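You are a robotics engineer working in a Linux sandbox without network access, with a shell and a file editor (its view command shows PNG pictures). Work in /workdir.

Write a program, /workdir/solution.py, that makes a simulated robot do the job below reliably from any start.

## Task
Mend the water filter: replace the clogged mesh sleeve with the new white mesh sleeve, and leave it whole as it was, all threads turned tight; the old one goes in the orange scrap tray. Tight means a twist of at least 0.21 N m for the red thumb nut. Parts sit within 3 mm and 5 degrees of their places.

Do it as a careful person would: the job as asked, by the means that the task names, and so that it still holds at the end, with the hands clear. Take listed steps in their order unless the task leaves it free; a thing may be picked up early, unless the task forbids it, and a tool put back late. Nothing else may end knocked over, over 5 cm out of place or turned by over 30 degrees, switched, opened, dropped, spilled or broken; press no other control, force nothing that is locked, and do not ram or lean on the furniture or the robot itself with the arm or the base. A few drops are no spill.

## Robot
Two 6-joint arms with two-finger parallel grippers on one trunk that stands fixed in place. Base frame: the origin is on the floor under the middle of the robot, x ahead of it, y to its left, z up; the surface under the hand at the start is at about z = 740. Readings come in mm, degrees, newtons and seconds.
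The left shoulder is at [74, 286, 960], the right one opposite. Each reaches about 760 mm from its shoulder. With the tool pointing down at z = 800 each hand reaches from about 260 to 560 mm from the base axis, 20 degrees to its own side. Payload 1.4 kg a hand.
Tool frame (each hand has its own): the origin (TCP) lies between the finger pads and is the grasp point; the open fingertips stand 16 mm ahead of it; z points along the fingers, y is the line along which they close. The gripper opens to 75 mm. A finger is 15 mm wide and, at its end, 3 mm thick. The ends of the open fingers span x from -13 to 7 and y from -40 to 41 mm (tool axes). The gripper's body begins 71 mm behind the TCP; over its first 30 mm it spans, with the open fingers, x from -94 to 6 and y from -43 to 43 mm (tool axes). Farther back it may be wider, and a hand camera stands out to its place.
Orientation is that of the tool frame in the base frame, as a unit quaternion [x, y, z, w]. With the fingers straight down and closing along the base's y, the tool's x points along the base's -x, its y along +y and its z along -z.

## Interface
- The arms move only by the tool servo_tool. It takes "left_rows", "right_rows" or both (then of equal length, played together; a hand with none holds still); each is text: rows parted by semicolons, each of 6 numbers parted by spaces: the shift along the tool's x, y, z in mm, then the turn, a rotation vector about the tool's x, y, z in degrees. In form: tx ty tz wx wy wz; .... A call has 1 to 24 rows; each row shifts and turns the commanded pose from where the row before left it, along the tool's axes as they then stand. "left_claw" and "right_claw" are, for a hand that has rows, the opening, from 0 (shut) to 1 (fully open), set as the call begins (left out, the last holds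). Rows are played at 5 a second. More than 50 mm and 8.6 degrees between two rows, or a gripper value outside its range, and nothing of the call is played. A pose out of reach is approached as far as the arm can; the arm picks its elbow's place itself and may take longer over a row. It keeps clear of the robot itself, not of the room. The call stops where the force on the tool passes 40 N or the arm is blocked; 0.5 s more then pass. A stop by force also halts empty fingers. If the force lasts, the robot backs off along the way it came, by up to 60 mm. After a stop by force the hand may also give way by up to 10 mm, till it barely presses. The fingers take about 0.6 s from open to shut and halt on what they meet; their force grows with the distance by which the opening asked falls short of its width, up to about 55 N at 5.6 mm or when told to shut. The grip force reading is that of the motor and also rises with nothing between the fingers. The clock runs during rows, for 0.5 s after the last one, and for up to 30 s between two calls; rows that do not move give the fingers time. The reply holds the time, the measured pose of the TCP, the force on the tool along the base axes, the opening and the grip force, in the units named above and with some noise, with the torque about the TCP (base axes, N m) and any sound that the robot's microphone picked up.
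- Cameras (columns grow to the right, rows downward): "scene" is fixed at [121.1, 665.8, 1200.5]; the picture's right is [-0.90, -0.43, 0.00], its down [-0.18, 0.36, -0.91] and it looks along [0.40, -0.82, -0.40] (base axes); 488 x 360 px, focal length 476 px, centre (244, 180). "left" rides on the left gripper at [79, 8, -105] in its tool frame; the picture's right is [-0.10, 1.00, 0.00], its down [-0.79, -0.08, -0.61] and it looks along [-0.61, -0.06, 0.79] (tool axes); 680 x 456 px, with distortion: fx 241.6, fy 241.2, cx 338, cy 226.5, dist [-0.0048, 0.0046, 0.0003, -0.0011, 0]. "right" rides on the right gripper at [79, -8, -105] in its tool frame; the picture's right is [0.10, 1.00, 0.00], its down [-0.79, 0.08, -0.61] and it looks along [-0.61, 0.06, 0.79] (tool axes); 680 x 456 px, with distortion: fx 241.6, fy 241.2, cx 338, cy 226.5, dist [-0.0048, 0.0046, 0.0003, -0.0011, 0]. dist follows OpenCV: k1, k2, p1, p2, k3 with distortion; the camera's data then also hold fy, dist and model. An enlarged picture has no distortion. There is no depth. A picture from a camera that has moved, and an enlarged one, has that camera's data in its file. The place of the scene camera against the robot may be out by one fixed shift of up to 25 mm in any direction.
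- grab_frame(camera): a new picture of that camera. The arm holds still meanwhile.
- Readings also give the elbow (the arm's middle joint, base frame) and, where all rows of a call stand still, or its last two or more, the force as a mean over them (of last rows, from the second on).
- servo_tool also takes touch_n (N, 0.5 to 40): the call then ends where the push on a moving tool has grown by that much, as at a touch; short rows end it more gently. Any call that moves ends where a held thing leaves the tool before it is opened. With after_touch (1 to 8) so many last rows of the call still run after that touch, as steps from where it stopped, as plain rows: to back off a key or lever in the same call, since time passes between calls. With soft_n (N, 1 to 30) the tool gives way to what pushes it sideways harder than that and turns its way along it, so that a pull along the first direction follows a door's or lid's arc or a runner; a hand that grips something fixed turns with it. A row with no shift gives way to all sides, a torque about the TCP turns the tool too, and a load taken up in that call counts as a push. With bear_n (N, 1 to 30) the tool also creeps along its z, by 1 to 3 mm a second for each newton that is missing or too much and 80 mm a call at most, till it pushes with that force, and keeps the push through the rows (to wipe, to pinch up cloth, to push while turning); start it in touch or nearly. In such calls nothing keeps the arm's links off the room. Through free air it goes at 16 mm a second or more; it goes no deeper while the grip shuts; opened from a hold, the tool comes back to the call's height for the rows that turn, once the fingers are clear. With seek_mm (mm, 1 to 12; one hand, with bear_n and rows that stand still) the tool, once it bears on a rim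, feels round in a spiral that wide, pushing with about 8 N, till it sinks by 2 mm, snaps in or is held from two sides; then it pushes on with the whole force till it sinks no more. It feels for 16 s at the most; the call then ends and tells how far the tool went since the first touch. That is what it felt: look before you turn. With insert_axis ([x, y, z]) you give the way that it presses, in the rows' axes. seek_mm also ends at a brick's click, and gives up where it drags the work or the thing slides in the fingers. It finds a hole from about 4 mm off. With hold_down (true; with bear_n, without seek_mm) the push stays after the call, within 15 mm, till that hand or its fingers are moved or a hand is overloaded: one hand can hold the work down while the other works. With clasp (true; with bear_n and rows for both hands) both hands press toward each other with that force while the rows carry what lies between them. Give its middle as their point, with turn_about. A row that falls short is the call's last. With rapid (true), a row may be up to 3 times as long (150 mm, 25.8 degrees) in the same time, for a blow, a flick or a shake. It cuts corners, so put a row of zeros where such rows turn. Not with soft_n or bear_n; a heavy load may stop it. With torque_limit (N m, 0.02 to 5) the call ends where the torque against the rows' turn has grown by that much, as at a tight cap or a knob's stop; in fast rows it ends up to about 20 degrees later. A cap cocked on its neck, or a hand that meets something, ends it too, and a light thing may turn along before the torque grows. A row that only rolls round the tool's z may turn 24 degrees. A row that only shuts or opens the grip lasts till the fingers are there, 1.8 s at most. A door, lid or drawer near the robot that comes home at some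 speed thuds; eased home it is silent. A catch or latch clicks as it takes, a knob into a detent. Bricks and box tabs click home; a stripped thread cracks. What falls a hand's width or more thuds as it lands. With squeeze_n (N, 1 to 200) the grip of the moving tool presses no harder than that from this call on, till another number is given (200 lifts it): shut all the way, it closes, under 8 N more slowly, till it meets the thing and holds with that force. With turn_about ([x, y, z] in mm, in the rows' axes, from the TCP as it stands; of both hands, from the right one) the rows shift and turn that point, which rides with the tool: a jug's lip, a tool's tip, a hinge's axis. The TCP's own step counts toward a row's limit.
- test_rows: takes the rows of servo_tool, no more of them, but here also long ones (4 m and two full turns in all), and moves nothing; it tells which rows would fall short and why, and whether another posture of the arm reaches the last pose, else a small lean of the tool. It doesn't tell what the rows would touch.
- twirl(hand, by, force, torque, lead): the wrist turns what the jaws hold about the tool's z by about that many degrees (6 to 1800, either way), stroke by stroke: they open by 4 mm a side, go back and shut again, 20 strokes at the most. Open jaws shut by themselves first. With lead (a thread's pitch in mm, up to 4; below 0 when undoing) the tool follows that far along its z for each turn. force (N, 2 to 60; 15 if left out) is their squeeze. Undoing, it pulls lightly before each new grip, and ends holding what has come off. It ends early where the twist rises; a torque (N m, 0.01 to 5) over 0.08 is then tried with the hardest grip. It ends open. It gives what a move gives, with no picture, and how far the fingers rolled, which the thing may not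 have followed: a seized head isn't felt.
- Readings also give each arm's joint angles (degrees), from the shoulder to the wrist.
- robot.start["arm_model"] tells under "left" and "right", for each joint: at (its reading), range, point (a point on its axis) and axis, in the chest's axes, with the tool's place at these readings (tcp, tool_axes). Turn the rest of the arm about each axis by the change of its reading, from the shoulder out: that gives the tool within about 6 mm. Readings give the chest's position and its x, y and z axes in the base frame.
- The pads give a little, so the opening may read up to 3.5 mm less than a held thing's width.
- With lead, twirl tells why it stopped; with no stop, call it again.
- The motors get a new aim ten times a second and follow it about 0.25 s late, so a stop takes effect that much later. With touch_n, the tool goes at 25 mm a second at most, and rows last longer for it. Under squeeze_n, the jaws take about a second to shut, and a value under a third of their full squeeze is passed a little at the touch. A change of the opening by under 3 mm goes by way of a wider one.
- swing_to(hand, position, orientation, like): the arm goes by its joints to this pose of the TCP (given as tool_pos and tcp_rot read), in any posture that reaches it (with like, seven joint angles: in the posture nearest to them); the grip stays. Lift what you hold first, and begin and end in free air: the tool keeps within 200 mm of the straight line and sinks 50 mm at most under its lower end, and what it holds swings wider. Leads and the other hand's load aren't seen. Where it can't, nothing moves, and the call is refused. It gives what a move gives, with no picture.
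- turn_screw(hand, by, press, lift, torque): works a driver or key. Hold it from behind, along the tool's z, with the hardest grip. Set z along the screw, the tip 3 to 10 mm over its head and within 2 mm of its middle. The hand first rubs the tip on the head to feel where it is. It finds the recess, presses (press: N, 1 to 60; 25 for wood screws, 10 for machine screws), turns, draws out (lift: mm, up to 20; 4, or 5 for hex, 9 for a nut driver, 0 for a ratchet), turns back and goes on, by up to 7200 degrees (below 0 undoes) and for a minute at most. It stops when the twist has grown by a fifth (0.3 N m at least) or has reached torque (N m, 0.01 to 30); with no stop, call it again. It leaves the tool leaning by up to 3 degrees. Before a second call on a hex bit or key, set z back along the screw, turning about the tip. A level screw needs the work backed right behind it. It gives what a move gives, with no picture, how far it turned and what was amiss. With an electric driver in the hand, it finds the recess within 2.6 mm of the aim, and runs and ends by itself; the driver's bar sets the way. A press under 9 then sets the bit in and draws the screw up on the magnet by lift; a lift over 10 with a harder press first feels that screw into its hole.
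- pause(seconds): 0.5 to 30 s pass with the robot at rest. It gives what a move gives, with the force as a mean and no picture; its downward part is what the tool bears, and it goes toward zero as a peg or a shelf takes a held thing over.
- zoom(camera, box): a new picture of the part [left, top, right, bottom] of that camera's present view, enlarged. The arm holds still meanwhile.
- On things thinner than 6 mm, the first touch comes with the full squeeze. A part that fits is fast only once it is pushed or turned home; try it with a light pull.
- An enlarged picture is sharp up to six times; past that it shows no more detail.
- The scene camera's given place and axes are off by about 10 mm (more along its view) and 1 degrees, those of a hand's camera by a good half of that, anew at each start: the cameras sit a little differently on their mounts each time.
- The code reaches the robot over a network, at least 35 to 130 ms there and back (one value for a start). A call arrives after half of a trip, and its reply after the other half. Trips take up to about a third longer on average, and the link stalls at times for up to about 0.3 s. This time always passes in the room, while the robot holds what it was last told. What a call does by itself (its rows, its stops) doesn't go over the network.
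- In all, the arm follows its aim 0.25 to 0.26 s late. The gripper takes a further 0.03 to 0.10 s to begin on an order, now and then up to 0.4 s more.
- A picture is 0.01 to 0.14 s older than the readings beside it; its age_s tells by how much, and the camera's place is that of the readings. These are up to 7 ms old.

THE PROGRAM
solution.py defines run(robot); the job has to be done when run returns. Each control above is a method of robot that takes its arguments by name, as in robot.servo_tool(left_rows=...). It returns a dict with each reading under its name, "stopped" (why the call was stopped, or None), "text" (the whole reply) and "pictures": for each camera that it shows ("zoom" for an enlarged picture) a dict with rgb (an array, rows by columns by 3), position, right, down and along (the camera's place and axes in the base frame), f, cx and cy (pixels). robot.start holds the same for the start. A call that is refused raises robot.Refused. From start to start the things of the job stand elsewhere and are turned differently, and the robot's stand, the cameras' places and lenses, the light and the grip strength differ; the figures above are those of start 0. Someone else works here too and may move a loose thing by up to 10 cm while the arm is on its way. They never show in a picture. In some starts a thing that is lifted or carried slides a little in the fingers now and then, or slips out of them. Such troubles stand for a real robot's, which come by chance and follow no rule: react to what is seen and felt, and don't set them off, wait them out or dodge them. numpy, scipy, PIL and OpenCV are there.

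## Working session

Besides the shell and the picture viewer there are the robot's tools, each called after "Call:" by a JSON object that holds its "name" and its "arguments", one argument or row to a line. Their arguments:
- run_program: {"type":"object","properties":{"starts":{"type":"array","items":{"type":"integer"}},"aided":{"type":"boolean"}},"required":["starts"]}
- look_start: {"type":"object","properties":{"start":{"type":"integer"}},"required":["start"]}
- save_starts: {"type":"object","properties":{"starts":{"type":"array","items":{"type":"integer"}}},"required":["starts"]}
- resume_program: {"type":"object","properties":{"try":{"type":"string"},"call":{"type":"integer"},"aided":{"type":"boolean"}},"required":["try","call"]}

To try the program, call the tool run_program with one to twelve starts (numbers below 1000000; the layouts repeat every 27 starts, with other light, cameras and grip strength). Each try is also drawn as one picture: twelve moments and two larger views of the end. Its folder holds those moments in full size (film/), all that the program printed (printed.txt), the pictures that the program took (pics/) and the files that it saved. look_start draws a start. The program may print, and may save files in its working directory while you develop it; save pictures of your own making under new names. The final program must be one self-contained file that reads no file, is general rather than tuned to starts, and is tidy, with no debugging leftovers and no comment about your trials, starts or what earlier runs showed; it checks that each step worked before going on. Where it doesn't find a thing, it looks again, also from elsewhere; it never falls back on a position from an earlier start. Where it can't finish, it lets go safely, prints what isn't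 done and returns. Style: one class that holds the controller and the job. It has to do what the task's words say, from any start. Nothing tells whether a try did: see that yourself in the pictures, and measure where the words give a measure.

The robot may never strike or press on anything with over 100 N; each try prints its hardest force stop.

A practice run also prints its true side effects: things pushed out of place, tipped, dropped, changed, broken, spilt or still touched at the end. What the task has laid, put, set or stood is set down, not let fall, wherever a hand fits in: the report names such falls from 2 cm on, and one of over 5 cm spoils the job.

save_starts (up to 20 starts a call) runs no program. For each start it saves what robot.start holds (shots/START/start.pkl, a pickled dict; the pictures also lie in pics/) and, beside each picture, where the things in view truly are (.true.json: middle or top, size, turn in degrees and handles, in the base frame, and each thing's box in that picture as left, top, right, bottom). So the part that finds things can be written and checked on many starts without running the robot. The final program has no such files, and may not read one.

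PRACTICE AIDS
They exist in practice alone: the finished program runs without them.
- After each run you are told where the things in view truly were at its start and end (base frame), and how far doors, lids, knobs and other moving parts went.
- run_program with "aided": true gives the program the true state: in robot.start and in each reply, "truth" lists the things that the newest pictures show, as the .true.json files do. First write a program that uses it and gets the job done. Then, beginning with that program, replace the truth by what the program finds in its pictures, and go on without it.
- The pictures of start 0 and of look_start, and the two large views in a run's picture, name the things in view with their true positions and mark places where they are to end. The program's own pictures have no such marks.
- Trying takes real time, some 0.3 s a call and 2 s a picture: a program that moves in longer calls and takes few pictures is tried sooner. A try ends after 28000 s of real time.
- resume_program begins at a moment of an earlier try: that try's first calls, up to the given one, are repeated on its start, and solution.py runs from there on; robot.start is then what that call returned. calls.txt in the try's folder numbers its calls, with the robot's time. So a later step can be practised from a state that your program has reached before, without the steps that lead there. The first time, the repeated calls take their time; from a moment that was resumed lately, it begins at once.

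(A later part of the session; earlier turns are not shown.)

View /workdir/dev/m.png

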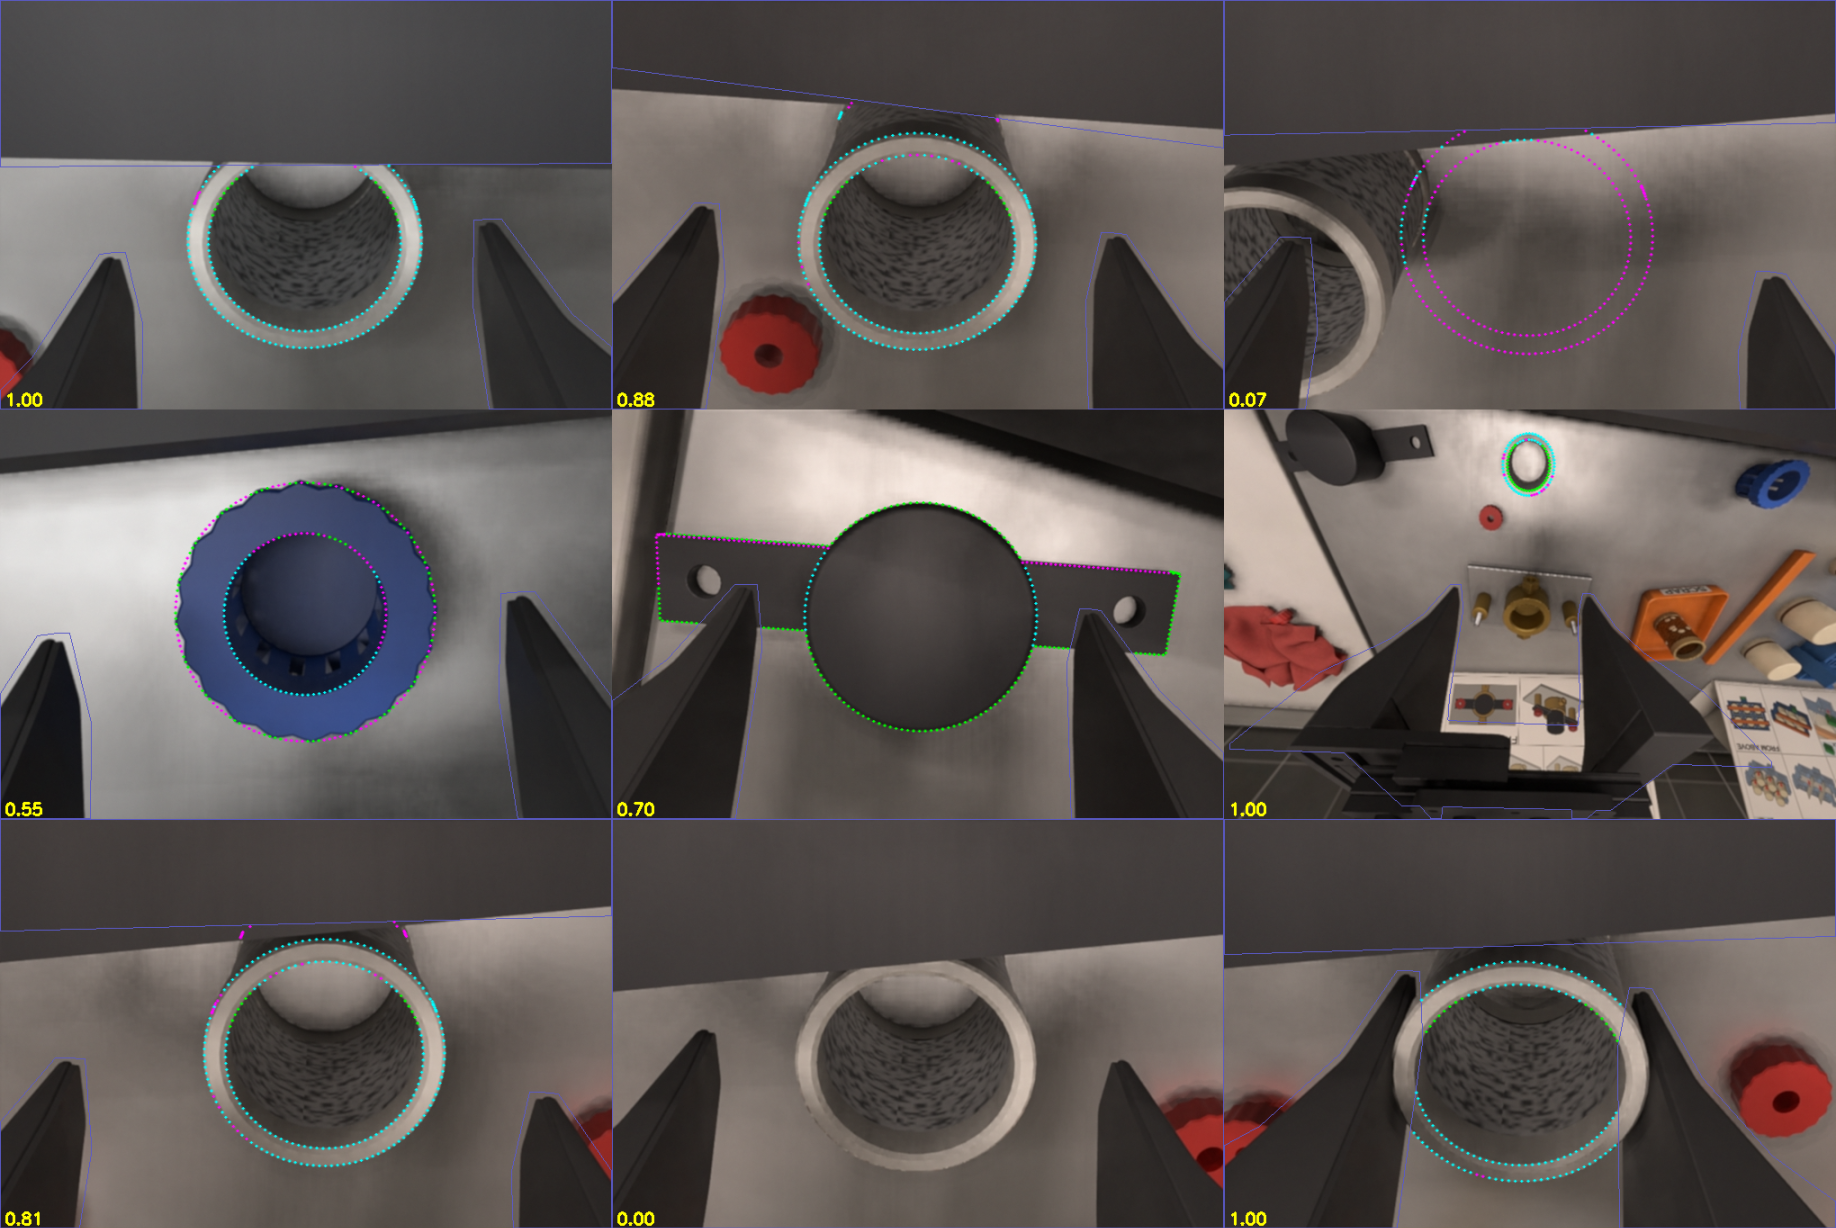

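```bash
cd /workdir; ls; ls dev src; ls runs | tail -20; wc -l src/*.py
```

```text
dev
pics
runs
shots
solution.py
src
src_v1
src_v2
src_v3
src_v4
src_v5
src_v6
src_v7
src_v8
start0
dev:
__pycache__
ana.py
ba.py
build.sh
cal1.pkl
cal1.py
cal2.py
cal3.py
d0.txt
d1.py
d1.txt
d2.py
d2.txt
d3.py
dims.py
dry.py
ed.py
end0.png
end1.png
endm.py
eng.py
fing.py
fit1.py
fric.py
good_023.py
harness.py
job.py
job_old.py
kin.py
lay.py
lg.py
lg2.py
lib0.py
m.png
m2.png
m_scene0.png
m_scene1.png
mont.py
ov.py
probe2.pkl
scan.py
sol_dev.py
sol_drop.py
sur.py
t1.py
t10.py
t11.py
t12.py
t13.py
t14.py
t15.py
t16.py
t17.py
t18.py
t2.py
t20.py
t21.py
t22.py
t23.py
t24.py
t25.py
t26.py
t27.py
t28.py
t29.py
t3.py
t30.py
t31.py
t4.py
t5.py
t6.py
t7.py
t8.py
t9.py
zm.py

src:
a_geom.py
b_vision.py
c_model.py
d_ctrl.py
e_job.py
028_start190
028_start191
028_start192
028_start193
028_start194
029_start195
029_start196
029_start197
029_start198
029_start199
029_start200
029_start201
029_start202
029_start203
029_start204
029_start205
029_start206
030_start199
031_start199
032_start199
  127 src/a_geom.py
  286 src/b_vision.py
   84 src/c_model.py
  327 src/d_ctrl.py
  831 src/e_job.py
 1655 total
```

```bash
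cd /workdir; cat src/a_geom.py src/b_vision.py
```

```text
"""Mends the water filter: takes it apart, scraps the clogged sleeve and puts it together with the new one.

Things are found by fitting the edges of simple solids to the hand cameras' pictures. The same fits
calibrate each arm, and line up a held part with its seat. Lengths are in mm and angles in degrees.
"""

from contextlib import suppress
from itertools import product
from types import SimpleNamespace as Bag

import cv2
import numpy as np
from scipy.spatial.transform import Rotation

HANDS = {"left": 1, "right": -1}
TABLE = 740.0
DEG = np.pi / 180


# ---------------------------------------------------------------- poses

def pose(shift=(0, 0, 0), turn=(0, 0, 0)):
    """The 4 x 4 pose of a shift and a rotation vector."""
    T = np.eye(4)
    T[:3, :3] = cv2.Rodrigues(np.asarray(turn, float) * DEG)[0]
    T[:3, 3] = shift
    return T


def step(x):
    return pose(x[:3], x[3:])


def unstep(T):
    """Shift and rotation vector of a pose that turns by less than half a turn."""
    axis = np.array([T[2, 1] - T[1, 2], T[0, 2] - T[2, 0], T[1, 0] - T[0, 1]])
    size = np.linalg.norm(axis)
    angle = np.arctan2(size, T[0, 0] + T[1, 1] + T[2, 2] - 1)
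    return np.concatenate([T[:3, 3], axis * angle / (DEG * max(size, 1e-12))])


def inv(T):
    out = np.eye(4)
    out[:3, :3] = T[:3, :3].T
    out[:3, 3] = -T[:3, :3].T @ T[:3, 3]
    return out


def apply(T, points):
    return np.asarray(points, float) @ T[:3, :3].T + T[:3, 3]


def frame(axes, origin):
    """The pose with these (nearly orthogonal) axes."""
    u, _, vt = np.linalg.svd(np.transpose(axes))
    T = pose(origin)
    T[:3, :3] = u @ vt
    return T


def from_quaternion(position, quaternion):
    return pose(position, Rotation.from_quat(quaternion).as_rotvec() / DEG)


def quaternion_of(T):
    return [float(value) for value in Rotation.from_matrix(T[:3, :3]).as_quat()]


def upright(position, yaw=0.0):
    return pose(position, (0, 0, yaw))


def yaw_of(T):
    return np.arctan2(T[1, 0], T[0, 0]) / DEG


def lean_of(T):
    return np.arccos(np.clip(T[2, 2], -1, 1)) / DEG


def wrap(angle, period=360):
    return (angle + period / 2) % period - period / 2


def hand_pose(position, yaw, tilt=0.0):
    """The tool from above, its camera facing along yaw, the fingers leaning that way by tilt."""
    return upright(position, yaw) @ pose(turn=(0, 180 - tilt, 0))


def tilt_of(tool):
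    return -np.arcsin(tool[2, 0]) / DEG


def raised(T, height):
    return pose((0, 0, height)) @ T


# ---------------------------------------------------------------- kinematics

def forward(arm, q, jacobian=False):
    """The tool's pose at these joint angles, by the robot's own model."""
    T, axes, points = np.eye(4), [], []
    for point, axis, angle in zip(arm.points, arm.axes, q - arm.home):
        if jacobian:
            axes.append(T[:3, :3] @ axis)
            points.append(apply(T, point))
        joint = pose(point, axis * angle)
        joint[:3, 3] -= joint[:3, :3] @ point
        T = T @ joint
    T = T @ arm.tool
    if not jacobian:
        return T
    return T, np.vstack([np.cross(axes, T[:3, 3] - points).T * DEG, np.transpose(axes)])


def inverse(arm, goal, q):
    """The joint angles near q that give this pose, or None."""
    q = np.array(q, float)
    for _ in range(25):
        T, J = forward(arm, q, True)
        miss = np.concatenate([goal[:3, 3] - T[:3, 3], unstep(goal @ inv(T))[3:]])
        if np.abs(miss).max() < 1e-3:
            return q
        change = np.linalg.solve(J, miss)
        q += change / max(1, np.abs(change).max() / 25)
        q[2] = max(q[2], 18)
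    return None


# ---------------------------------------------------------------- solids and their edges

def tube(colour, radius, low, high, bore=0.0, at=(0, 0), edges="tbs"):
    """An upright cylinder. Edges: top, bottom, sides, and the bore's inner rim."""
    return Bag(round=True, colour=colour, radius=radius, low=low, high=high, bore=bore,
               at=np.array(at, float), edges=edges)


def block(colour, low, high, edges=True):
    return Bag(round=False, colour=colour, low=np.array(low, float), high=np.array(high, float),
               edges=edges)


def ray_hits(solid, eye, rays):
    """How far along each ray from the eye the solid begins."""
    with np.errstate(all="ignore"):
        if solid.round:
            a, b = (solid.low - eye[2]) / rays[:, 2], (solid.high - eye[2]) / rays[:, 2]
            off = eye[:2] - solid.at
            square, along = (rays[:, :2] ** 2).sum(1), rays[:, :2] @ off

            def crossings(radius):
                root = np.sqrt(along ** 2 - square * (off @ off - radius ** 2))
                return (-along - root) / square, (-along + root) / square

            near, far = crossings(solid.radius)
            near, far = np.maximum(np.minimum(a, b), near), np.minimum(np.maximum(a, b), far)
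            if solid.bore:
                a, b = crossings(solid.bore)
                near = np.where((near > a) & (near < b), b, near)
        else:
            a, b = (solid.low - eye) / rays, (solid.high - eye) / rays
            near, far = np.minimum(a, b).max(1), np.maximum(a, b).min(1)
        return np.where((near < far) & (near > 0), near, np.inf)


def line_points(a, b, spacing):
    length = np.linalg.norm(b - a)
    count = max(2, int(length / spacing))
    share = (np.arange(count)[:, None] + 0.5) / count
    return np.hstack([a + (b - a) * share, np.tile((b - a) / length, (count, 1))])


def ring_points(centre, radius, height, spacing):
    count = max(16, int(2 * np.pi * radius / spacing))
    angle = np.arange(count) * 2 * np.pi / count
    x, y, zero = np.cos(angle), np.sin(angle), np.zeros(count)
    return np.column_stack([centre[0] + radius * x, centre[1] + radius * y, zero + height, -y, x, zero])


def outline(solid, eye, spacing):
    """Points on the solid's edges as seen from the eye, each with its tangent."""
    found = [np.zeros((0, 6))]
    if solid.round:
        for edge, radius, height in (("t", solid.radius, solid.high), ("b", solid.radius, solid.low),
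                                     ("i", solid.bore, solid.high)):
            if edge in solid.edges:
                found.append(ring_points(solid.at, radius, height, spacing))
        off = eye[:2] - solid.at
        if "s" in solid.edges and np.linalg.norm(off) > solid.radius:
            spread = np.arccos(solid.radius / np.linalg.norm(off))
            for angle in np.arctan2(off[1], off[0]) + np.array([-spread, spread]):
                xy = solid.at + solid.radius * np.array([np.cos(angle), np.sin(angle)])
                found.append(line_points(np.append(xy, solid.low), np.append(xy, solid.high), spacing))
    elif solid.edges:
        for corner in np.ndindex(2, 2, 2):
            start = np.where(corner, solid.high, solid.low)
            for axis in np.flatnonzero(np.array(corner) == 0):
                found.append(line_points(start, np.where(np.arange(3) == axis, solid.high, start), spacing))
    return np.vstack(found)


def project(view, points):
    """Pixels of points in the camera's frame."""
    return points[..., :2] / np.maximum(points[..., 2:], 1e-6) * view.f + view.centre


def cast(view, bodies, pixels):
    """Depth and number (-1 for none) of the first solid at each pixel; bodies are (solids, pose)."""
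    rays = np.column_stack([(pixels - view.centre) / view.f, np.ones(len(pixels))])
    hits = np.array([ray_hits(solid, inv(T)[:3, 3], rays @ T[:3, :3]) for solids, T in bodies for solid in solids])
    depth = hits.min(0)
    return depth, np.where(np.isfinite(depth), hits.argmin(0), -1)


def edge_pixels(view, T, edges):
    """Pixels and picture normals of edge points, and which of them lie in the picture."""
    points = apply(T, edges[:, :3])
    pixels = project(view, points)
    along = project(view, apply(T, edges[:, :3] + 0.1 * edges[:, 3:])) - pixels
    normals = along[:, ::-1] * [-1, 1] / np.maximum(np.linalg.norm(along, axis=1), 1e-9)[:, None]
    inside = (points[:, 2] > 20) & (pixels > 4).all(1) & (pixels < view.size - 5).all(1)
    return pixels, normals, inside


def sample(image, pixels):
    maps = np.asarray(pixels, np.float32)
    return cv2.remap(image, maps, None, cv2.INTER_LINEAR, borderMode=cv2.BORDER_REPLICATE)


def solid_edges(view, solids, T, others=()):
    """The visible edges of a body at pose T in the camera, with the change of colour across each."""
    eye = inv(T)[:3, 3]
    spacing = np.clip(5 * np.linalg.norm(eye) / view.f, 0.8, 2.5)
    outlines = [outline(solid, eye, spacing) for solid in solids]
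    edges = np.vstack(outlines)
    owner = np.repeat(np.arange(len(solids)), [len(o) for o in outlines])
    pixels, normals, keep = edge_pixels(view, T, edges)
    bodies = [(solids, T), *others]
    depth = apply(T, edges[:, :3])[:, 2]
    before_depth, before = cast(view, bodies, pixels - 2 * normals)
    after_depth, after = cast(view, bodies, pixels + 2 * normals)
    keep &= cast(view, bodies, pixels)[0] > depth - 0.3
    keep &= ((before == owner) | (after == owner)) & (np.minimum(before_depth, after_depth) > depth - 8)
    keep &= sample(view.hidden, pixels[None])[0] == 0
    colours = np.array([COLOURS[s.colour] for body, _ in bodies for s in body] + [COLOURS["steel"]])
    change = colours[after] - colours[before]
    size = np.linalg.norm(change, axis=1)
    return Bag(points=edges[keep, :3], pixels=pixels[keep], normals=normals[keep],
               change=(change / np.maximum(size, 1e-6)[:, None])[keep], signed=size[keep] > 0.1)


def finger_edges(view, T):
    """The outline of both black fingers, for the tool at pose T in the camera."""
    edges = []
    for side in (1, -1):
        corners = (FINGER + [0, view.opening / 2, 0]) * [1, side, 1]
        edges += [line_points(a, b, 0.8)[1:-1] * [1, 1, 1, side, side, side] for a, b in zip(corners, corners[1:])]
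    edges = np.vstack(edges)
    pixels, normals, keep = edge_pixels(view, T, edges)
    return Bag(points=edges[keep, :3], pixels=pixels[keep], normals=normals[keep],
               change=np.tile([1.0, 0, 0], (keep.sum(), 1)), signed=np.ones(keep.sum(), bool))


def finger_mask(view, T):
    """Where the fingers and the gripper hide the picture."""
    mask = np.zeros(view.rgb.shape[:2], np.uint8)
    shapes = [GRIPPER] + [(np.vstack([FINGER, FINGER_ROOT]) + [0, view.opening / 2, 0]) * [1, side, 1]
                          for side in (1, -1)]
    for corners in shapes:
        cv2.fillPoly(mask, [np.round(project(view, apply(T, corners))).astype(np.int32)], 255)
    return cv2.dilate(mask, np.ones((3, 3), np.uint8), iterations=2 + int(view.f / 200))


def slab_mask(view, camera):
    """Where the dark slab hides the table from a camera above it; the picture tells just where its front edge is."""
    front, top = SLAB[0].high[[0, 2]]
    if camera[0, 3] > front:
        return 0
    rows, columns = np.indices(view.rgb.shape[:2])
    rays = np.dstack([(np.dstack([columns, rows]) - view.centre) / view.f, np.ones(rows.shape)]) @ camera[:3, :3].T
    ahead = np.ceil(camera[0, 3] + rays[..., 0] * (camera[2, 3] - top) / np.maximum(-rays[..., 2], 1e-6))
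    grey = view.smooth.mean(2)
    dark = grey < 0.65 * np.percentile(grey, 90)
    edges = [x for x in np.arange(front - 25, front + 10) if (ahead == x).any() and dark[ahead == x].mean() > 0.9]
    return (ahead <= max(edges, default=front - 25) + 1).astype(np.uint8)


# ---------------------------------------------------------------- fitting edges to a picture

def tints(rgb):
    """Brightness, redness and yellowness, on a scale that doesn't depend on the light."""
    return np.log(rgb + 25) @ np.array([[1 / 3, 1, 0.5], [1 / 3, -1, 0.5], [1 / 3, 0, -1]], np.float32)


def edge_response(view, edges, reach, run=1):
    """The picture's slope across each edge, reach pixels either way, and how edge-like it is over a run of points."""
    across = edges.pixels[:, None] + edges.normals[:, None] * np.arange(-reach - 1, reach + 2)[None, :, None]
    along = edges.normals[:, None, ::-1] * [1.5, -1.5]
    profile = sum(sample(view.smooth, across + k * along) for k in (-1, 0, 1)) / 3
    tint = tints(profile)
    rise = cv2.blur(tint[:, 2:] - tint[:, :-2], (1, run))
    response = np.where(edges.signed[:, None], (rise * edges.change[:, None]).sum(2), np.abs(rise[..., 0]))
    return profile[:, 2:] - profile[:, :-2], response


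def match_edges(view, edges, reach):
    """For each edge point, the distance along its normal to the picture's edge, and that edge's strength."""
    slope, response = edge_response(view, edges, reach + 3)
    middle, offsets = response[:, 3:-3], np.arange(-reach, reach + 1)
    peak = (middle >= response[:, 2:-4]) & (middle >= response[:, 4:-2])
    score = peak * np.sqrt(np.maximum(middle, 0)) * np.exp(-0.5 * (offsets / (0.8 * reach)) ** 2)
    row, best = np.arange(len(score)), score.argmax(1) + 3
    strength = np.where(score.max(1) > 0, response[row, best], 0)
    steep = (slope * slope[row, best][:, None]).sum(2)
    best = best + np.argmax([steep[row, best + k] for k in range(-2, 3)], 0) - 2
    a, b, c = (steep[row, best + k] for k in (-1, 0, 1))
    return best - reach - 3 + np.clip(0.5 * (a - c) / np.minimum(a - 2 * b + c, -1e-9), -0.5, 0.5), strength


def best_shift(view, edges, reach):
    """The shift of all edges in the picture, up to reach pixels, at which they match best."""
    span = int(1.5 * reach) + 3
    response = np.clip(edge_response(view, edges, span, 5)[1], -0.05, 0.15) * np.where(edges.signed, 1, 0.5)[:, None]
    response = cv2.GaussianBlur(response.astype(np.float32), (9, 1), 2)
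    grid = np.arange(-reach, reach + 1, 2.0)
    shifts = np.stack(np.meshgrid(grid, grid), -1).reshape(-1, 2)
    columns = np.round(shifts @ edges.normals.T + span).astype(int)
    return shifts[response[np.arange(len(response)), columns].sum(1).argmax()]


def fit_edges(view, edges_at, T, sigma, slack, noise=2.0):
    """Refines the pose T of a body in the camera until its edges lie on the picture's.

    sigma is the doubt about T along and about the body's axes, slack how far off (mm) it may be in the picture.
    The result's share tells how many of the edges were met; info and force are the fit's normal equations.
    """
    prior, stiffness, failed = T, np.diag(1 / np.square(sigma)), Bag(T=T, share=0.0, score=0.0)
    edges = edges_at(T)
    if len(edges.points) < 12:
        return failed
    scale = view.f / apply(T, edges.points)[:, 2].mean()
    if slack * scale > 8:
        T = pose(np.append(best_shift(view, edges, int(min(slack * scale, 110))) / scale, 0)) @ T
    for reach in (20, 14, 10, 7, 5, 3, 3)[0 if slack > 12 else 2:]:
        edges = edges_at(T)
        if len(edges.points) < 12:
            return failed
        distance, strength = match_edges(view, edges, reach)
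        found = edges.pixels + edges.normals * distance[:, None]
        trust = np.clip(strength / 0.15, 0, 1) * (strength > 0.03) * np.where(edges.signed, 1, 0.4) / noise ** 2
        for turn in range(4):
            points = apply(T, edges.points)
            miss = ((found - project(view, points)) * edges.normals).sum(1)
            pull = np.column_stack([edges.normals, -(edges.normals * points[:, :2]).sum(1) / points[:, 2]])
            pull = (pull * view.f / points[:, 2:]) @ T[:3, :3]
            J = np.hstack([pull, np.cross(edges.points, pull) * DEG])
            weight = trust / (1 + (miss / max(reach / (2 + turn), 0.8)) ** 2) ** 2
            info, force = J.T @ (J * weight[:, None]), J.T @ (weight * miss)
            change = np.linalg.solve(info + stiffness, force - stiffness @ unstep(inv(prior) @ T))
            T = T @ step(change)
    good = (np.abs(miss) < max(1.5, 0.35 * scale)) & (strength > 0.04)
    share = good[edges.signed].mean() if edges.signed.sum() >= 12 else 0.0
    return Bag(T=T, share=share, score=share + good.mean(), info=info, force=force - info @ change)


def top_view(view, height, low, high):
    """The picture laid on the plane at this height, one pixel a mm from low to high (x, y), and what of it was seen."""
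    x, y = np.meshgrid(np.arange(low[0], high[0]), np.arange(low[1], high[1]), indexing="ij")
    points = apply(inv(view.camera), np.stack([x, y, np.full(x.shape, height)], -1))
    pixels = project(view, points)
    seen = (points[..., 2] > 30) & (pixels > 0).all(2) & (pixels < view.size - 1).all(2)
    return tints(sample(view.smooth, pixels)), seen & (sample(view.hidden, pixels) == 0)


def disc_score(tint, seen, colour, inner, outer):
    """At each place of a top view, how well the circle of radius inner has this colour against that of radius outer."""
    level = np.where(seen, tint @ (np.array(COLOURS[colour]) / np.linalg.norm(COLOURS[colour])), np.nan)
    pad = int(max(inner, outer)) + 1
    level = np.pad(level.astype(np.float32), pad, constant_values=np.nan)
    total = 0
    for angle in np.arange(24) * np.pi / 12:
        a, b = (pad + np.round(r * np.array([np.cos(angle), np.sin(angle)])).astype(int) for r in (inner, outer))
        rise = level[a[0]:, a[1]:][:seen.shape[0], :seen.shape[1]] - level[b[0]:, b[1]:][:seen.shape[0], :seen.shape[1]]
        total = total + np.clip(np.nan_to_num(rise) / (0.4 * np.linalg.norm(COLOURS[colour])), -1, 1)
    return total / 24


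def peaks(score, least, count):
    """The best places of a score map, at least 15 pixels apart."""
    score = cv2.GaussianBlur(score.astype(np.float32), (0, 0), 1.0)
    places = np.argwhere((score >= cv2.dilate(score, np.ones((31, 31), np.uint8))) & (score > least))
    return places[np.argsort(-score[tuple(places.T)])][:count]


def mark(colour, height, on, offs, y=0.0):
    """A level disc or ring on a part: its colour and place, a radius on it and radii off it."""
    return Bag(colour=colour, height=height, on=on, offs=offs, y=y)


def likely_places(view, marks, slack=1, floor=TABLE, count=4):
    """The upright poses on this floor at which a picture best shows these marks."""
    maps = []
    for m in marks:
        tint, seen = top_view(view, floor + m.height, *AREA)
        score = np.mean([disc_score(tint, seen, m.colour, m.on, off) for off in m.offs], 0).astype(np.float32)
        score = cv2.GaussianBlur(np.maximum(score, 0) ** 2, (0, 0), 1.0)
        spread = cv2.GaussianBlur(cv2.dilate(score, np.ones((slack, slack), np.uint8)), (0, 0), 2)
        maps.append(0.2 * score + 0.8 * spread)
    yaws = np.arange(-90, 90, 4) if any(m.y for m in marks) else np.zeros(1)
    scores = np.array([np.mean([np.roll(score, np.round(m.y * np.array([np.sin(a), -np.cos(a)])).astype(int), (0, 1))
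                                for m, score in zip(marks, maps)], 0) for a in yaws * DEG])
    return [upright((*(cell + AREA[0]), floor), yaws[scores[:, cell[0], cell[1]].argmax()])
            for cell in peaks(scores.max(0), 0.09, count)]
```

```bash
cd /workdir; cat src/c_model.py src/d_ctrl.py
```

```text
# ---------------------------------------------------------------- the robot

JOINTS = [0, 1, 3, 4, 5, 6]  # the joints that move, of the seven that are read
CHEST = np.array([0.0, 0.0, 960.0])
PIVOT = pose((400, 0, TABLE))  # the middle of the work area
AREA = np.array([[150, -420], [660, 420]])
FULL_OPENING = 75.0

# For each joint: how far friction keeps it behind its order, how far it sags, and the play in its gear.
LAG = np.array([0.2, 0.95, 0.65, 0.7, 0.45, 0.35])
SAG = np.array([0.0, 0.0, -0.28, 0.25, 0.0, 0.0])
BACKLASH = np.array([-0.13, 0.0, 0.0, 0.0, 0.0, -0.07])

# How far an arm's stand, joint readings and camera mount may be off, and how much a sighting strays besides.
DOUBT = np.array([15, 15, 3, 0.3, 0.3, 3] + [1.5, 1.5, 1.5, 4, 4, 4] + [6, 6, 6, 0.7, 0.7, 0.7])
STRAY = np.diag(np.square([0.3, 0.3, 0.3, 0.1, 0.1, 0.1]))

# The hand in the tool's frame: its outline as its camera sees it, and a finger's (z, back, thickness).
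FINGER = np.array([[6.57, 14.74, -30], [6.45, 7.55, -12.69], [5.6, 3.01, 15.5], [5.6, 0.16, 15.7],
                   [-7.7, -0.33, 12.23], [-39.85, 1.37, -25]])
FINGER_ROOT = np.array([[-90, 0, -70], [7, 0, -70], [7, 36, -70], [7, 30, -48]])
GRIPPER = np.array([[7, -60, -62], [7, 60, -62], [-94, 60, -62], [-94, -60, -62]])
FINGER_SLICES = [(15, -8, 3), (0, -18, 6), (-13, -30, 8), (-30, -45, 14), (-48, -68, 28)]
SLAB = [block("black", (-110, -430, 810), (168, 430, 895))]  # what the arms stand on

TILTS = (15, 25, 3, 35, -10, -25)
STEEP_TILT = -37  # only to fetch what stands close to the robot
NUT_TILTS = (15, 22, 29, 35)
OUTLOOKS = [(x, y) for x in (250, 350, 450) for y in (-230, -70, 70, 230)]
FEELERS = [(0, 0), (0, 0), (-1.3, 0), (1.3, 0), (0, 1.3), (0, -1.3)]  # aims for a part that won't go in
SURE = 0.55  # the share of its edges that a thing has to show


# ---------------------------------------------------------------- the filter and its parts

# Tints against the steel of the table.
COLOURS = {"steel": (0, 0, 0), "black": (-1, 0, 0), "red": (-0.3, 1.4, 0.7), "brass": (-0.3, 0.25, 1),
           "blue": (-0.5, -0.6, -1.2), "white": (0.6, 0, 0), "mesh": (-0.3, 0, 0), "grime": (-0.7, 0.2, 0.4),
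           "tan": (-0.2, 0.25, 0.6), "orange": (0, 0.55, 0.85)}

STUDS = (-70.0, 70.0)
PITCH = 1.25
THREAD = 7.6  # how far above its seat a nut leaves its thread
TIGHT = 0.42  # N m: the twist asked for, and a margin for the wrist's friction

BODY = [block("steel", (-54.3, -93.4, 0), (54.3, 93.4, 12)), tube("brass", 35.9, 12, 54.7, bore=26.1, edges="tbsi")]
BODY += [block("brass", (x, -14, 18), (x + 36, 14, 46), edges=False) for x in (-62, 26)]
BODY += [tube("brass", 11.85, 12, 54.6, at=(0, y)) for y in STUDS]
BODY += [tube("steel", 4, 54.6, 82, at=(0, y), edges="s") for y in STUDS]
BODY_MARKS = [mark("brass", 55, 31, [42])] + [mark("brass", 55, 8, [18], y) for y in STUDS]


def sleeve(colour, rim, mesh, edges):
    solids = [tube(rim, 22.9, 62, 72, bore=18.9, edges="tsi"), tube(mesh, 22, 10, 62, bore=19.5, edges=edges),
              tube(rim, 22.9, 0.8, 10, bore=18.9, edges="bs")]
    return dict(solids=solids, marks=[mark(colour, 72, 21, [15, 26])],
                width=45.8, top=72, grip=62, depth=2, gates=[39], play=2.2)


# A part is held at the height grip, that far (depth) ahead of the TCP. On its way down to its seat
# it has to pass something narrow at each of the heights in gates. It may end off centre by play.
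OLD_SLEEVE = sleeve("tan", "tan", "grime", "bs")
NEW_SLEEVE = sleeve("white", "steel", "mesh", "b")
COVER = dict(solids=[tube("black", 29.3, 0.7, 53.2), block("black", (-13.85, -84.8, 0.7), (13.85, 84.8, 9))],
             marks=[mark("black", 53, 22, [36])] + [mark("black", 9, 9, [19], y) for y in STUDS],
             width=58.8, top=53, grip=34, depth=2, gates=[47, 27], play=2.5)
NUT = dict(solids=[tube("red", 14.77, 6.7, 17.6, bore=3.9, edges="tbsi"), tube("red", 7, 0, 6.7, edges="")],
           marks=[mark("red", 18, 8, [21])],
           width=29.3, top=18, grip=13, depth=9, gates=[18], play=2.5)
STRAINER = dict(solids=[tube("blue", 22.24, 30.2, 43.6, bore=13.9, edges="tbsi"),
                        tube("blue", 17.6, 0, 30.2, bore=14, edges="")],
                marks=[mark("blue", 43.6, 18, [28])],
                width=44.5, top=44, grip=39, depth=12, gates=[30], play=2.2)
TRAY = dict(solids=[block("orange", (-60, -75, 0), (60, 75, 4))]
            + [block("orange", (x, -75, 0), (x + 4, 75, 30)) for x in (-60, 56)]
            + [block("orange", (-60, y, 0), (60, y + 4, 30)) for y in (-75, 71)])

# Each thing's kind, and its seat in the filter's frame.
PARTS = {"right nut": (NUT, (0, STUDS[0], 64)), "left nut": (NUT, (0, STUDS[1], 64)),
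         "cover": (COVER, (0, 0, 55)), "strainer": (STRAINER, (0, 0, 58)),
         "old sleeve": (OLD_SLEEVE, (0, 0, 16)), "new sleeve": (NEW_SLEEVE, (0, 0, 16)),
         "tray": (TRAY, (0, 0, 0))}


# ---------------------------------------------------------------- helpers of the controller

def eased(rows):
    """Shares of a way, for about so many rows at full pace, with a gentle end."""
    count = int(1.5 * rows) + 1
    return np.sin(np.arange(1, count + 1) / count * np.pi / 2)


def moved(solids, shift):
    """The same solids, shifted."""
    out = [Bag(**vars(solid)) for solid in solids]
    for solid in out:
        if solid.round:
            solid.at, solid.low, solid.high = solid.at + shift[:2], solid.low + shift[2], solid.high + shift[2]
        else:
            solid.low, solid.high = solid.low + shift, solid.high + shift
    return out


def skin_of(solids):
    """Points on the rims of the tubes and all over the blocks."""
    points = []
    for s in solids:
        if s.round:
            points += [ring_points(s.at, s.radius, z, 1e3)[:, :3] for z in (s.low, s.high)]
        else:
            points.append(list(product(*(np.linspace(a, b, 2 + int((b - a) / 15)) for a, b in zip(s.low, s.high)))))
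    return np.vstack(points)


def distance_to(bodies, points):
    """How near any of the points comes to any of the bodies (solids, pose); below 0 if inside."""
    nearest = np.inf
    for solids, T in bodies:
        local = apply(inv(T), points)
        for s in solids:
            if s.round:
                gaps = np.column_stack([np.linalg.norm(local[:, :2] - s.at, axis=1) - s.radius,
                                        np.maximum(s.low - local[:, 2], local[:, 2] - s.high)])
            else:
                gaps = np.maximum(s.low - local, local - s.high)
            nearest = min(nearest, (np.linalg.norm(np.maximum(gaps, 0), axis=1) + np.minimum(gaps.max(1), 0)).min())
    return nearest


def hand_points(opening):
    """Points on the outside of the fingers, the gripper and its camera, in the tool's frame."""
    points = [[x, side * (opening / 2 + y), z] for z, back, thick in FINGER_SLICES for side in (1, -1)
              for x in np.linspace(back, 7, 4) for y in (0, thick)]
    points += [[x, y, z] for x in (-94, -60, -25, 8) for y in (-50, -17, 17, 50) for z in (-66, -105)]
    points += [[x, y, z] for x in (35, 66, 110) for y in (-24, 0, 24) for z in (-95, -140)]
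    return np.array(points, float)


def bare_table(view):
    """Which cells of the work area show smooth, bare steel."""
    tint, seen = top_view(view, TABLE, *AREA)
    tint = cv2.GaussianBlur(tint, (0, 0), 1.5)
    rough = np.linalg.norm(np.dstack([cv2.Sobel(tint, -1, 1, 0), cv2.Sobel(tint, -1, 0, 1)]), axis=2) / 8
    smooth = seen & (rough < 0.02)
    middle = np.s_[60:380, 170:-170]
    if smooth[middle].sum() < 2000:
        return np.zeros_like(smooth)
    off = tint - np.median(tint[middle][smooth[middle]], 0)
    return smooth & (off[..., 0] > -0.6) & (np.abs(off[..., 1:]).max(2) < 0.14)


def tray_place(view):
    """Where a picture shows the orange tray, or None."""
    levels = []
    for height in (4, 30):
        tint, seen = top_view(view, TABLE + height, *AREA)
        red, yellow = tint[..., 1], tint[..., 2]
        levels.append(np.where((red > 0.33) & (yellow > 0.45) & (red < 0.95 * yellow), 1.0, -1.0) * seen)
    level = cv2.resize(np.min(levels, 0), None, fx=0.5, fy=0.5, interpolation=cv2.INTER_AREA).astype(np.float32)
    cells = np.dstack([*np.mgrid[-100:101:2, -100:101:2], np.zeros((101, 101))])
    best = (0.3, None)
    for yaw in range(-90, 90, 6):
        inside = (np.abs(apply(upright((0, 0, 0), -yaw), cells)[..., :2]) < TRAY["solids"][0].high[:2]).all(2)
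        score = cv2.filter2D(level, -1, (inside / inside.sum()).astype(np.float32), borderType=cv2.BORDER_CONSTANT)
        if score.max() > best[0]:
            middle = np.argwhere(score > score.max() - 0.01).mean(0)
            best = (score.max(), upright((*(2 * middle + AREA[0]), TABLE), yaw))
    return best[1]


def make_thing(name, kind, seat):
    """A part is in the hand of arm (at grasp), on the filter (at rest) or on the table (at T)."""
    fitted = name not in ("new sleeve", "tray")
    return Bag(name=name, **kind, round=all(s.round for s in kind["solids"]), seat=pose(seat), untouched=fitted,
               handled=fitted, rest=pose(seat) if fitted else None, T=None, arm=None, grasp=None, reserved=None,
               last_seen=PIVOT[:2, 3])


def true_tool(arm, q, sense, errors):
    """Where the tool really is at these joint readings, given the arm's errors (stand, joints, camera)."""
    return PIVOT @ step(errors[:6]) @ inv(PIVOT) @ forward(arm, q + errors[6:12] + BACKLASH * sense)


def true_mount(arm, errors):
    return step(errors[12:]) @ arm.mount


def calibrate(arm):
    """Fits the arm's errors to all that its camera has seen of its own fingers and of the filter."""
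    def misses(errors):
        back = inv(true_mount(arm, errors))
        return np.array([unstep(s.back @ back @ (np.eye(4) if s.target is None else
                                                 inv(true_tool(arm, s.q, s.sense, errors)) @ s.target))
                         for s in arm.sightings])

    for turn in range(4):
        miss = misses(arm.errors)
        slopes = np.stack([(misses(arm.errors + 0.01 * e) - miss) / 0.01 for e in np.eye(18)], -1)
        info, force = np.diag(DOUBT ** -2.0), -arm.errors / DOUBT ** 2
        for s, m, J in zip(arm.sightings, miss, slopes):
            weight = 1 / (1 + m @ s.info @ m / 60) if turn > 1 else 1
            info, force = info + weight * J.T @ s.info @ J, force + weight * J.T @ (s.force - s.info @ m)
        arm.errors = arm.errors + np.linalg.solve(info, force)


class Job:
    """The controller of both arms, and the job.

    Of an arm, q are the joint readings, want the angles it is meant to have, order those it was told
    to have, and aim the commanded pose. An InterruptedError names a thing that is no longer where it
    was; a RuntimeError tells why a step can't be done as planned.
    """

    def __init__(self, robot):
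        self.robot = robot
        self.arms = {hand: self.make_arm(hand) for hand in HANDS}
        self.filter = None
        self.bare = np.zeros(AREA[1] - AREA[0], bool)
        self.things = {name: make_thing(name, *part) for name, part in PARTS.items()}

    def make_arm(self, hand):
        start = self.robot.start
        model, picture = start["arm_model"][hand], start["pictures"][hand]
        home, limits, points, axes = (np.array(model[key], float)[JOINTS] for key in ("at", "range", "point", "axis"))
        reading = from_quaternion(start[hand + "_tool_pos"], start[hand + "_tcp_rot"])
        camera = frame([picture["right"], picture["down"], picture["along"]], picture["position"])
        arm = Bag(hand=hand, home=home, limits=limits, points=points + CHEST,
                  axes=axes / np.linalg.norm(axes, axis=1)[:, None],
                  tool=frame(model["tool_axes"], model["tcp"] + CHEST), mount=inv(reading) @ camera,
                  lens=Bag(f=picture["f"], centre=np.array([picture["cx"], picture["cy"]])),
                  frame_size=np.array(picture["rgb"].shape[1::-1]), errors=np.zeros(18), sightings=[],
                  barred=[], sense=np.zeros(6), parked=False, adrift=False,
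                  opening=start[hand + "_opening"], aim=reading)
        arm.q = inverse(arm, reading, home)
        arm.want, arm.order = arm.q.copy(), arm.q.copy()
        return arm

    # ------------------------------------------------------------ moving

    def note(self, mover, reply):
        """Takes in the readings after a move of this arm; tells whether it went through."""
        for hand, arm in self.arms.items():
            rough = np.array(reply[hand + "_joint angles"])[JOINTS]
            q = inverse(arm, from_quaternion(reply[hand + "_tool_pos"], reply[hand + "_tcp_rot"]), rough)
            q = rough if q is None else q
            travel = q - arm.q
            arm.sense = np.clip(arm.sense + np.sign(travel) * np.maximum(np.abs(travel) - 0.04, 0) / 0.13, -1, 1)
            arm.q, arm.opening = q, reply[hand + "_opening"]
            arm.force, arm.moment = np.array(reply[hand + "_force"]), np.array(reply[hand + "_moment"])
        stopped = bool(reply["stopped"]) or "out of reach" in reply["text"]
        if stopped:
            self.halt(mover)
        for thing in self.things.values():
            if thing.arm and not self.holds(thing.arm, thing):
                raise InterruptedError(thing.name)
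        return not stopped

    def halt(self, arm):
        arm.want, arm.order, arm.aim, arm.adrift = arm.q, arm.q, forward(arm, arm.q), True

    def tool(self, arm, q=None):
        return true_tool(arm, arm.q if q is None else q, arm.sense, arm.errors)

    def solve(self, arm, goal, near=None):
        """The joint readings at which the tool really is at the goal, or None if that is out of reach."""
        goal = PIVOT @ inv(step(arm.errors[:6])) @ inv(PIVOT) @ goal
        if near is None:
            towards = goal[:2, 3] - arm.points[0, :2]
            heading = np.arctan2(towards[1], towards[0]) / DEG
            turn = wrap(heading - yaw_of(goal) + 180)
            near = np.array([heading, 30, 70, 80, 90, turn]) * [arm.axes[0, 2], 1, 1, 1, 1, arm.axes[0, 2]]
        offset = arm.errors[6:12] + BACKLASH * arm.sense
        q = inverse(arm, goal, near + offset)
        return None if q is None else q - offset

    def reach(self, arm, goal, near=None):
        q = self.solve(arm, goal, near)
        if q is None:
            raise RuntimeError("a pose is out of the %s arm's reach" % arm.hand)
        return q

    def room(self, arm, q):
        """By how many degrees the joints stay clear of their limits and of a stretched elbow."""
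        if q is None:
            return -90.0
        return min((q - arm.limits[:, 0]).min(), (arm.limits[:, 1] - q).min(), q[2] - 28)

    def send(self, arm, orders, opening=None, **options):
        """Plays a list of joint orders as rows."""
        rows, longest = [], 3 if options.get("rapid") else 1
        for order in np.clip(orders, arm.limits[:, 0] + 0.4, arm.limits[:, 1] - 0.4):
            whole = unstep(inv(arm.aim) @ forward(arm, order))
            count = int(max(np.linalg.norm(whole[:3]) / 46, np.linalg.norm(whole[3:]) / 8.2) / longest) + 1
            for share in np.arange(1, count + 1) / count:
                row = np.round(unstep(inv(arm.aim) @ forward(arm, arm.order + share * (order - arm.order))), 3)
                rows.append(" ".join("%.3f" % value for value in row))
                arm.aim = arm.aim @ step(row)
            arm.order = order
        if opening is not None:
            options[arm.hand + "_claw"] = float(np.clip(opening / FULL_OPENING, 0, 1))
        calls = [{arm.hand + "_rows": ";".join(rows[k:k + 24])} for k in range(0, len(rows), 24)]
        try:
            return all(self.note(arm, self.robot.servo_tool(**call, **options)) for call in calls)
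        except (InterruptedError, self.robot.Refused):
            self.halt(arm)
            raise

    def anchor(self, arm):
        """Gives the robot the commanded pose anew; rows only add up, so it drifts, and a stop leaves it uncertain."""
        arm.adrift = False
        with suppress(self.robot.Refused):
            reply = self.robot.swing_to(hand=arm.hand, position=list(arm.aim[:3, 3]),
                                        orientation=quaternion_of(arm.aim), like=list(np.insert(arm.order, 2, 0)))
            self.note(arm, reply)

    def follow(self, arm, path, rest=1, **options):
        """Moves through a list of joint angles, each joint's order leading by what its friction holds back."""
        orders, lead = [], arm.order - arm.want
        for q in path:
            lead = np.clip(lead + 2.5 * (q - arm.want), SAG - LAG, SAG + LAG)
            arm.want = q
            orders.append(q + lead)
        return self.send(arm, orders + orders[-1:] * rest, **options)

    def line(self, arm, q, goal, pace):
        """Joint angles from q straight to the goal, about pace mm apart and closer at the end."""
        start, path = self.tool(arm, q), []
        whole = unstep(inv(start) @ goal)
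        for share in eased(max(np.linalg.norm(whole[:3]), 4 * np.linalg.norm(whole[3:])) / pace):
            q = self.reach(arm, start @ step(share * whole), q)
            path.append(q)
        return path

    def glide(self, arm, goal, pace=15.0, **options):
        return self.follow(arm, self.line(arm, arm.want, goal, pace), **options)

    def lift(self, arm, height, pace=15.0, **options):
        return self.glide(arm, raised(self.tool(arm, arm.want), height), pace, **options)

    def swing(self, arm, q, **options):
        """Moves joint by joint to these angles; for ways through free air."""
        start = arm.want
        way = np.linalg.norm(forward(arm, q)[:3, 3] - forward(arm, start)[:3, 3])
        shares = eased(max(way / 40, np.abs(q - start).max() / 8))
        return self.follow(arm, [start + share * (q - start) for share in shares], **options)

    def vantage(self, arm, position, yaw, least_tilt=0):
        """Joint angles for a look from this place, the hand leaning as far as its reach calls for; or None."""
        for tilt in range(least_tilt, 36, 7):
            q = self.solve(arm, hand_pose(position, yaw, tilt))
            if self.room(arm, q) > 2:
                return q
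        return None

    def aim(self, arm, goal, points=((0, 0, 0),), tolerance=1.0, rise=10.0):
        """Comes down onto the goal, and again with a corrected aim until these points of the tool are on it.

        The joints stick and jump in small moves, but a longer move repeats well.
        """
        shift, gain, before = np.zeros(6), 0.6, np.zeros(2)
        for _ in range(4):
            target = pose(goal[:3, 3]) @ step(shift) @ pose(-goal[:3, 3]) @ goal
            path = self.line(arm, arm.want, raised(target, rise), 15)
            self.follow(arm, path + self.line(arm, path[-1], target, 4))
            miss = apply(goal, points) - apply(self.tool(arm), points)
            if np.linalg.norm(miss[:, :2], axis=1).max() < tolerance and abs(miss[:, 2].mean()) < 2.5:
                return
            if miss.mean(0)[:2] @ before < 0:
                gain /= 2
            before = miss.mean(0)[:2]
            shift[:3] += [gain, gain, 0.6] * miss.mean(0)
            shift[5] += 0.6 * wrap(yaw_of(goal) - yaw_of(self.tool(arm))) * (len(points) > 1)

    def grip(self, arm, opening, **options):
        rows = 2 + int(abs(opening - arm.opening) / 25)
        return self.send(arm, [arm.order] * rows, opening, **options)

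    # ------------------------------------------------------------ looking

    def camera(self, arm):
        return self.tool(arm) @ true_mount(arm, arm.errors)

    def look(self, arm, points=None, margin=12):
        """A picture by this hand's camera, enlarged to these points with a margin in mm."""
        low, high = np.zeros(2), arm.frame_size
        if points is not None:
            local = apply(inv(self.camera(arm)), points)
            pixels = np.clip(project(arm.lens, local), 0, arm.frame_size)
            pad = margin * arm.lens.f / max(local[:, 2].mean(), 50)
            middle = (pixels.min(0) + pixels.max(0)) / 2
            half = np.maximum(np.ptp(pixels, axis=0) / 2 + pad, arm.frame_size / 11)
            half = np.minimum((half / arm.frame_size).max(), 0.5) * arm.frame_size
            middle = np.clip(middle, half, arm.frame_size - half)
            low, high = middle - half, middle + half
        picture = self.robot.zoom(camera=arm.hand, box=[int(round(v)) for v in (*low, *high)])["pictures"]["zoom"]
        view = Bag(rgb=picture["rgb"], smooth=cv2.GaussianBlur(picture["rgb"].astype(np.float32), (0, 0), 0.7),
                   f=picture["f"], centre=np.array([picture["cx"], picture["cy"]]) - 0.5,
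                   size=np.array(picture["rgb"].shape[1::-1]), opening=arm.opening, camera=self.camera(arm))
        mount = true_mount(arm, arm.errors)
        view.hidden = finger_mask(view, inv(mount)) | slab_mask(view, forward(arm, arm.q) @ mount)
        return view

    def learn(self, arm, fit, target):
        """Adds a fitted pose, of the filter or (without a target) of the fingers, to the arm's calibration."""
        soften = np.linalg.inv(np.eye(6) + fit.info @ STRAY * (0.05 if target is None else 1))
        arm.sightings.append(Bag(back=inv(fit.T), info=soften @ fit.info, force=soften @ fit.force,
                                 target=target, q=arm.q, sense=arm.sense))
        calibrate(arm)
```

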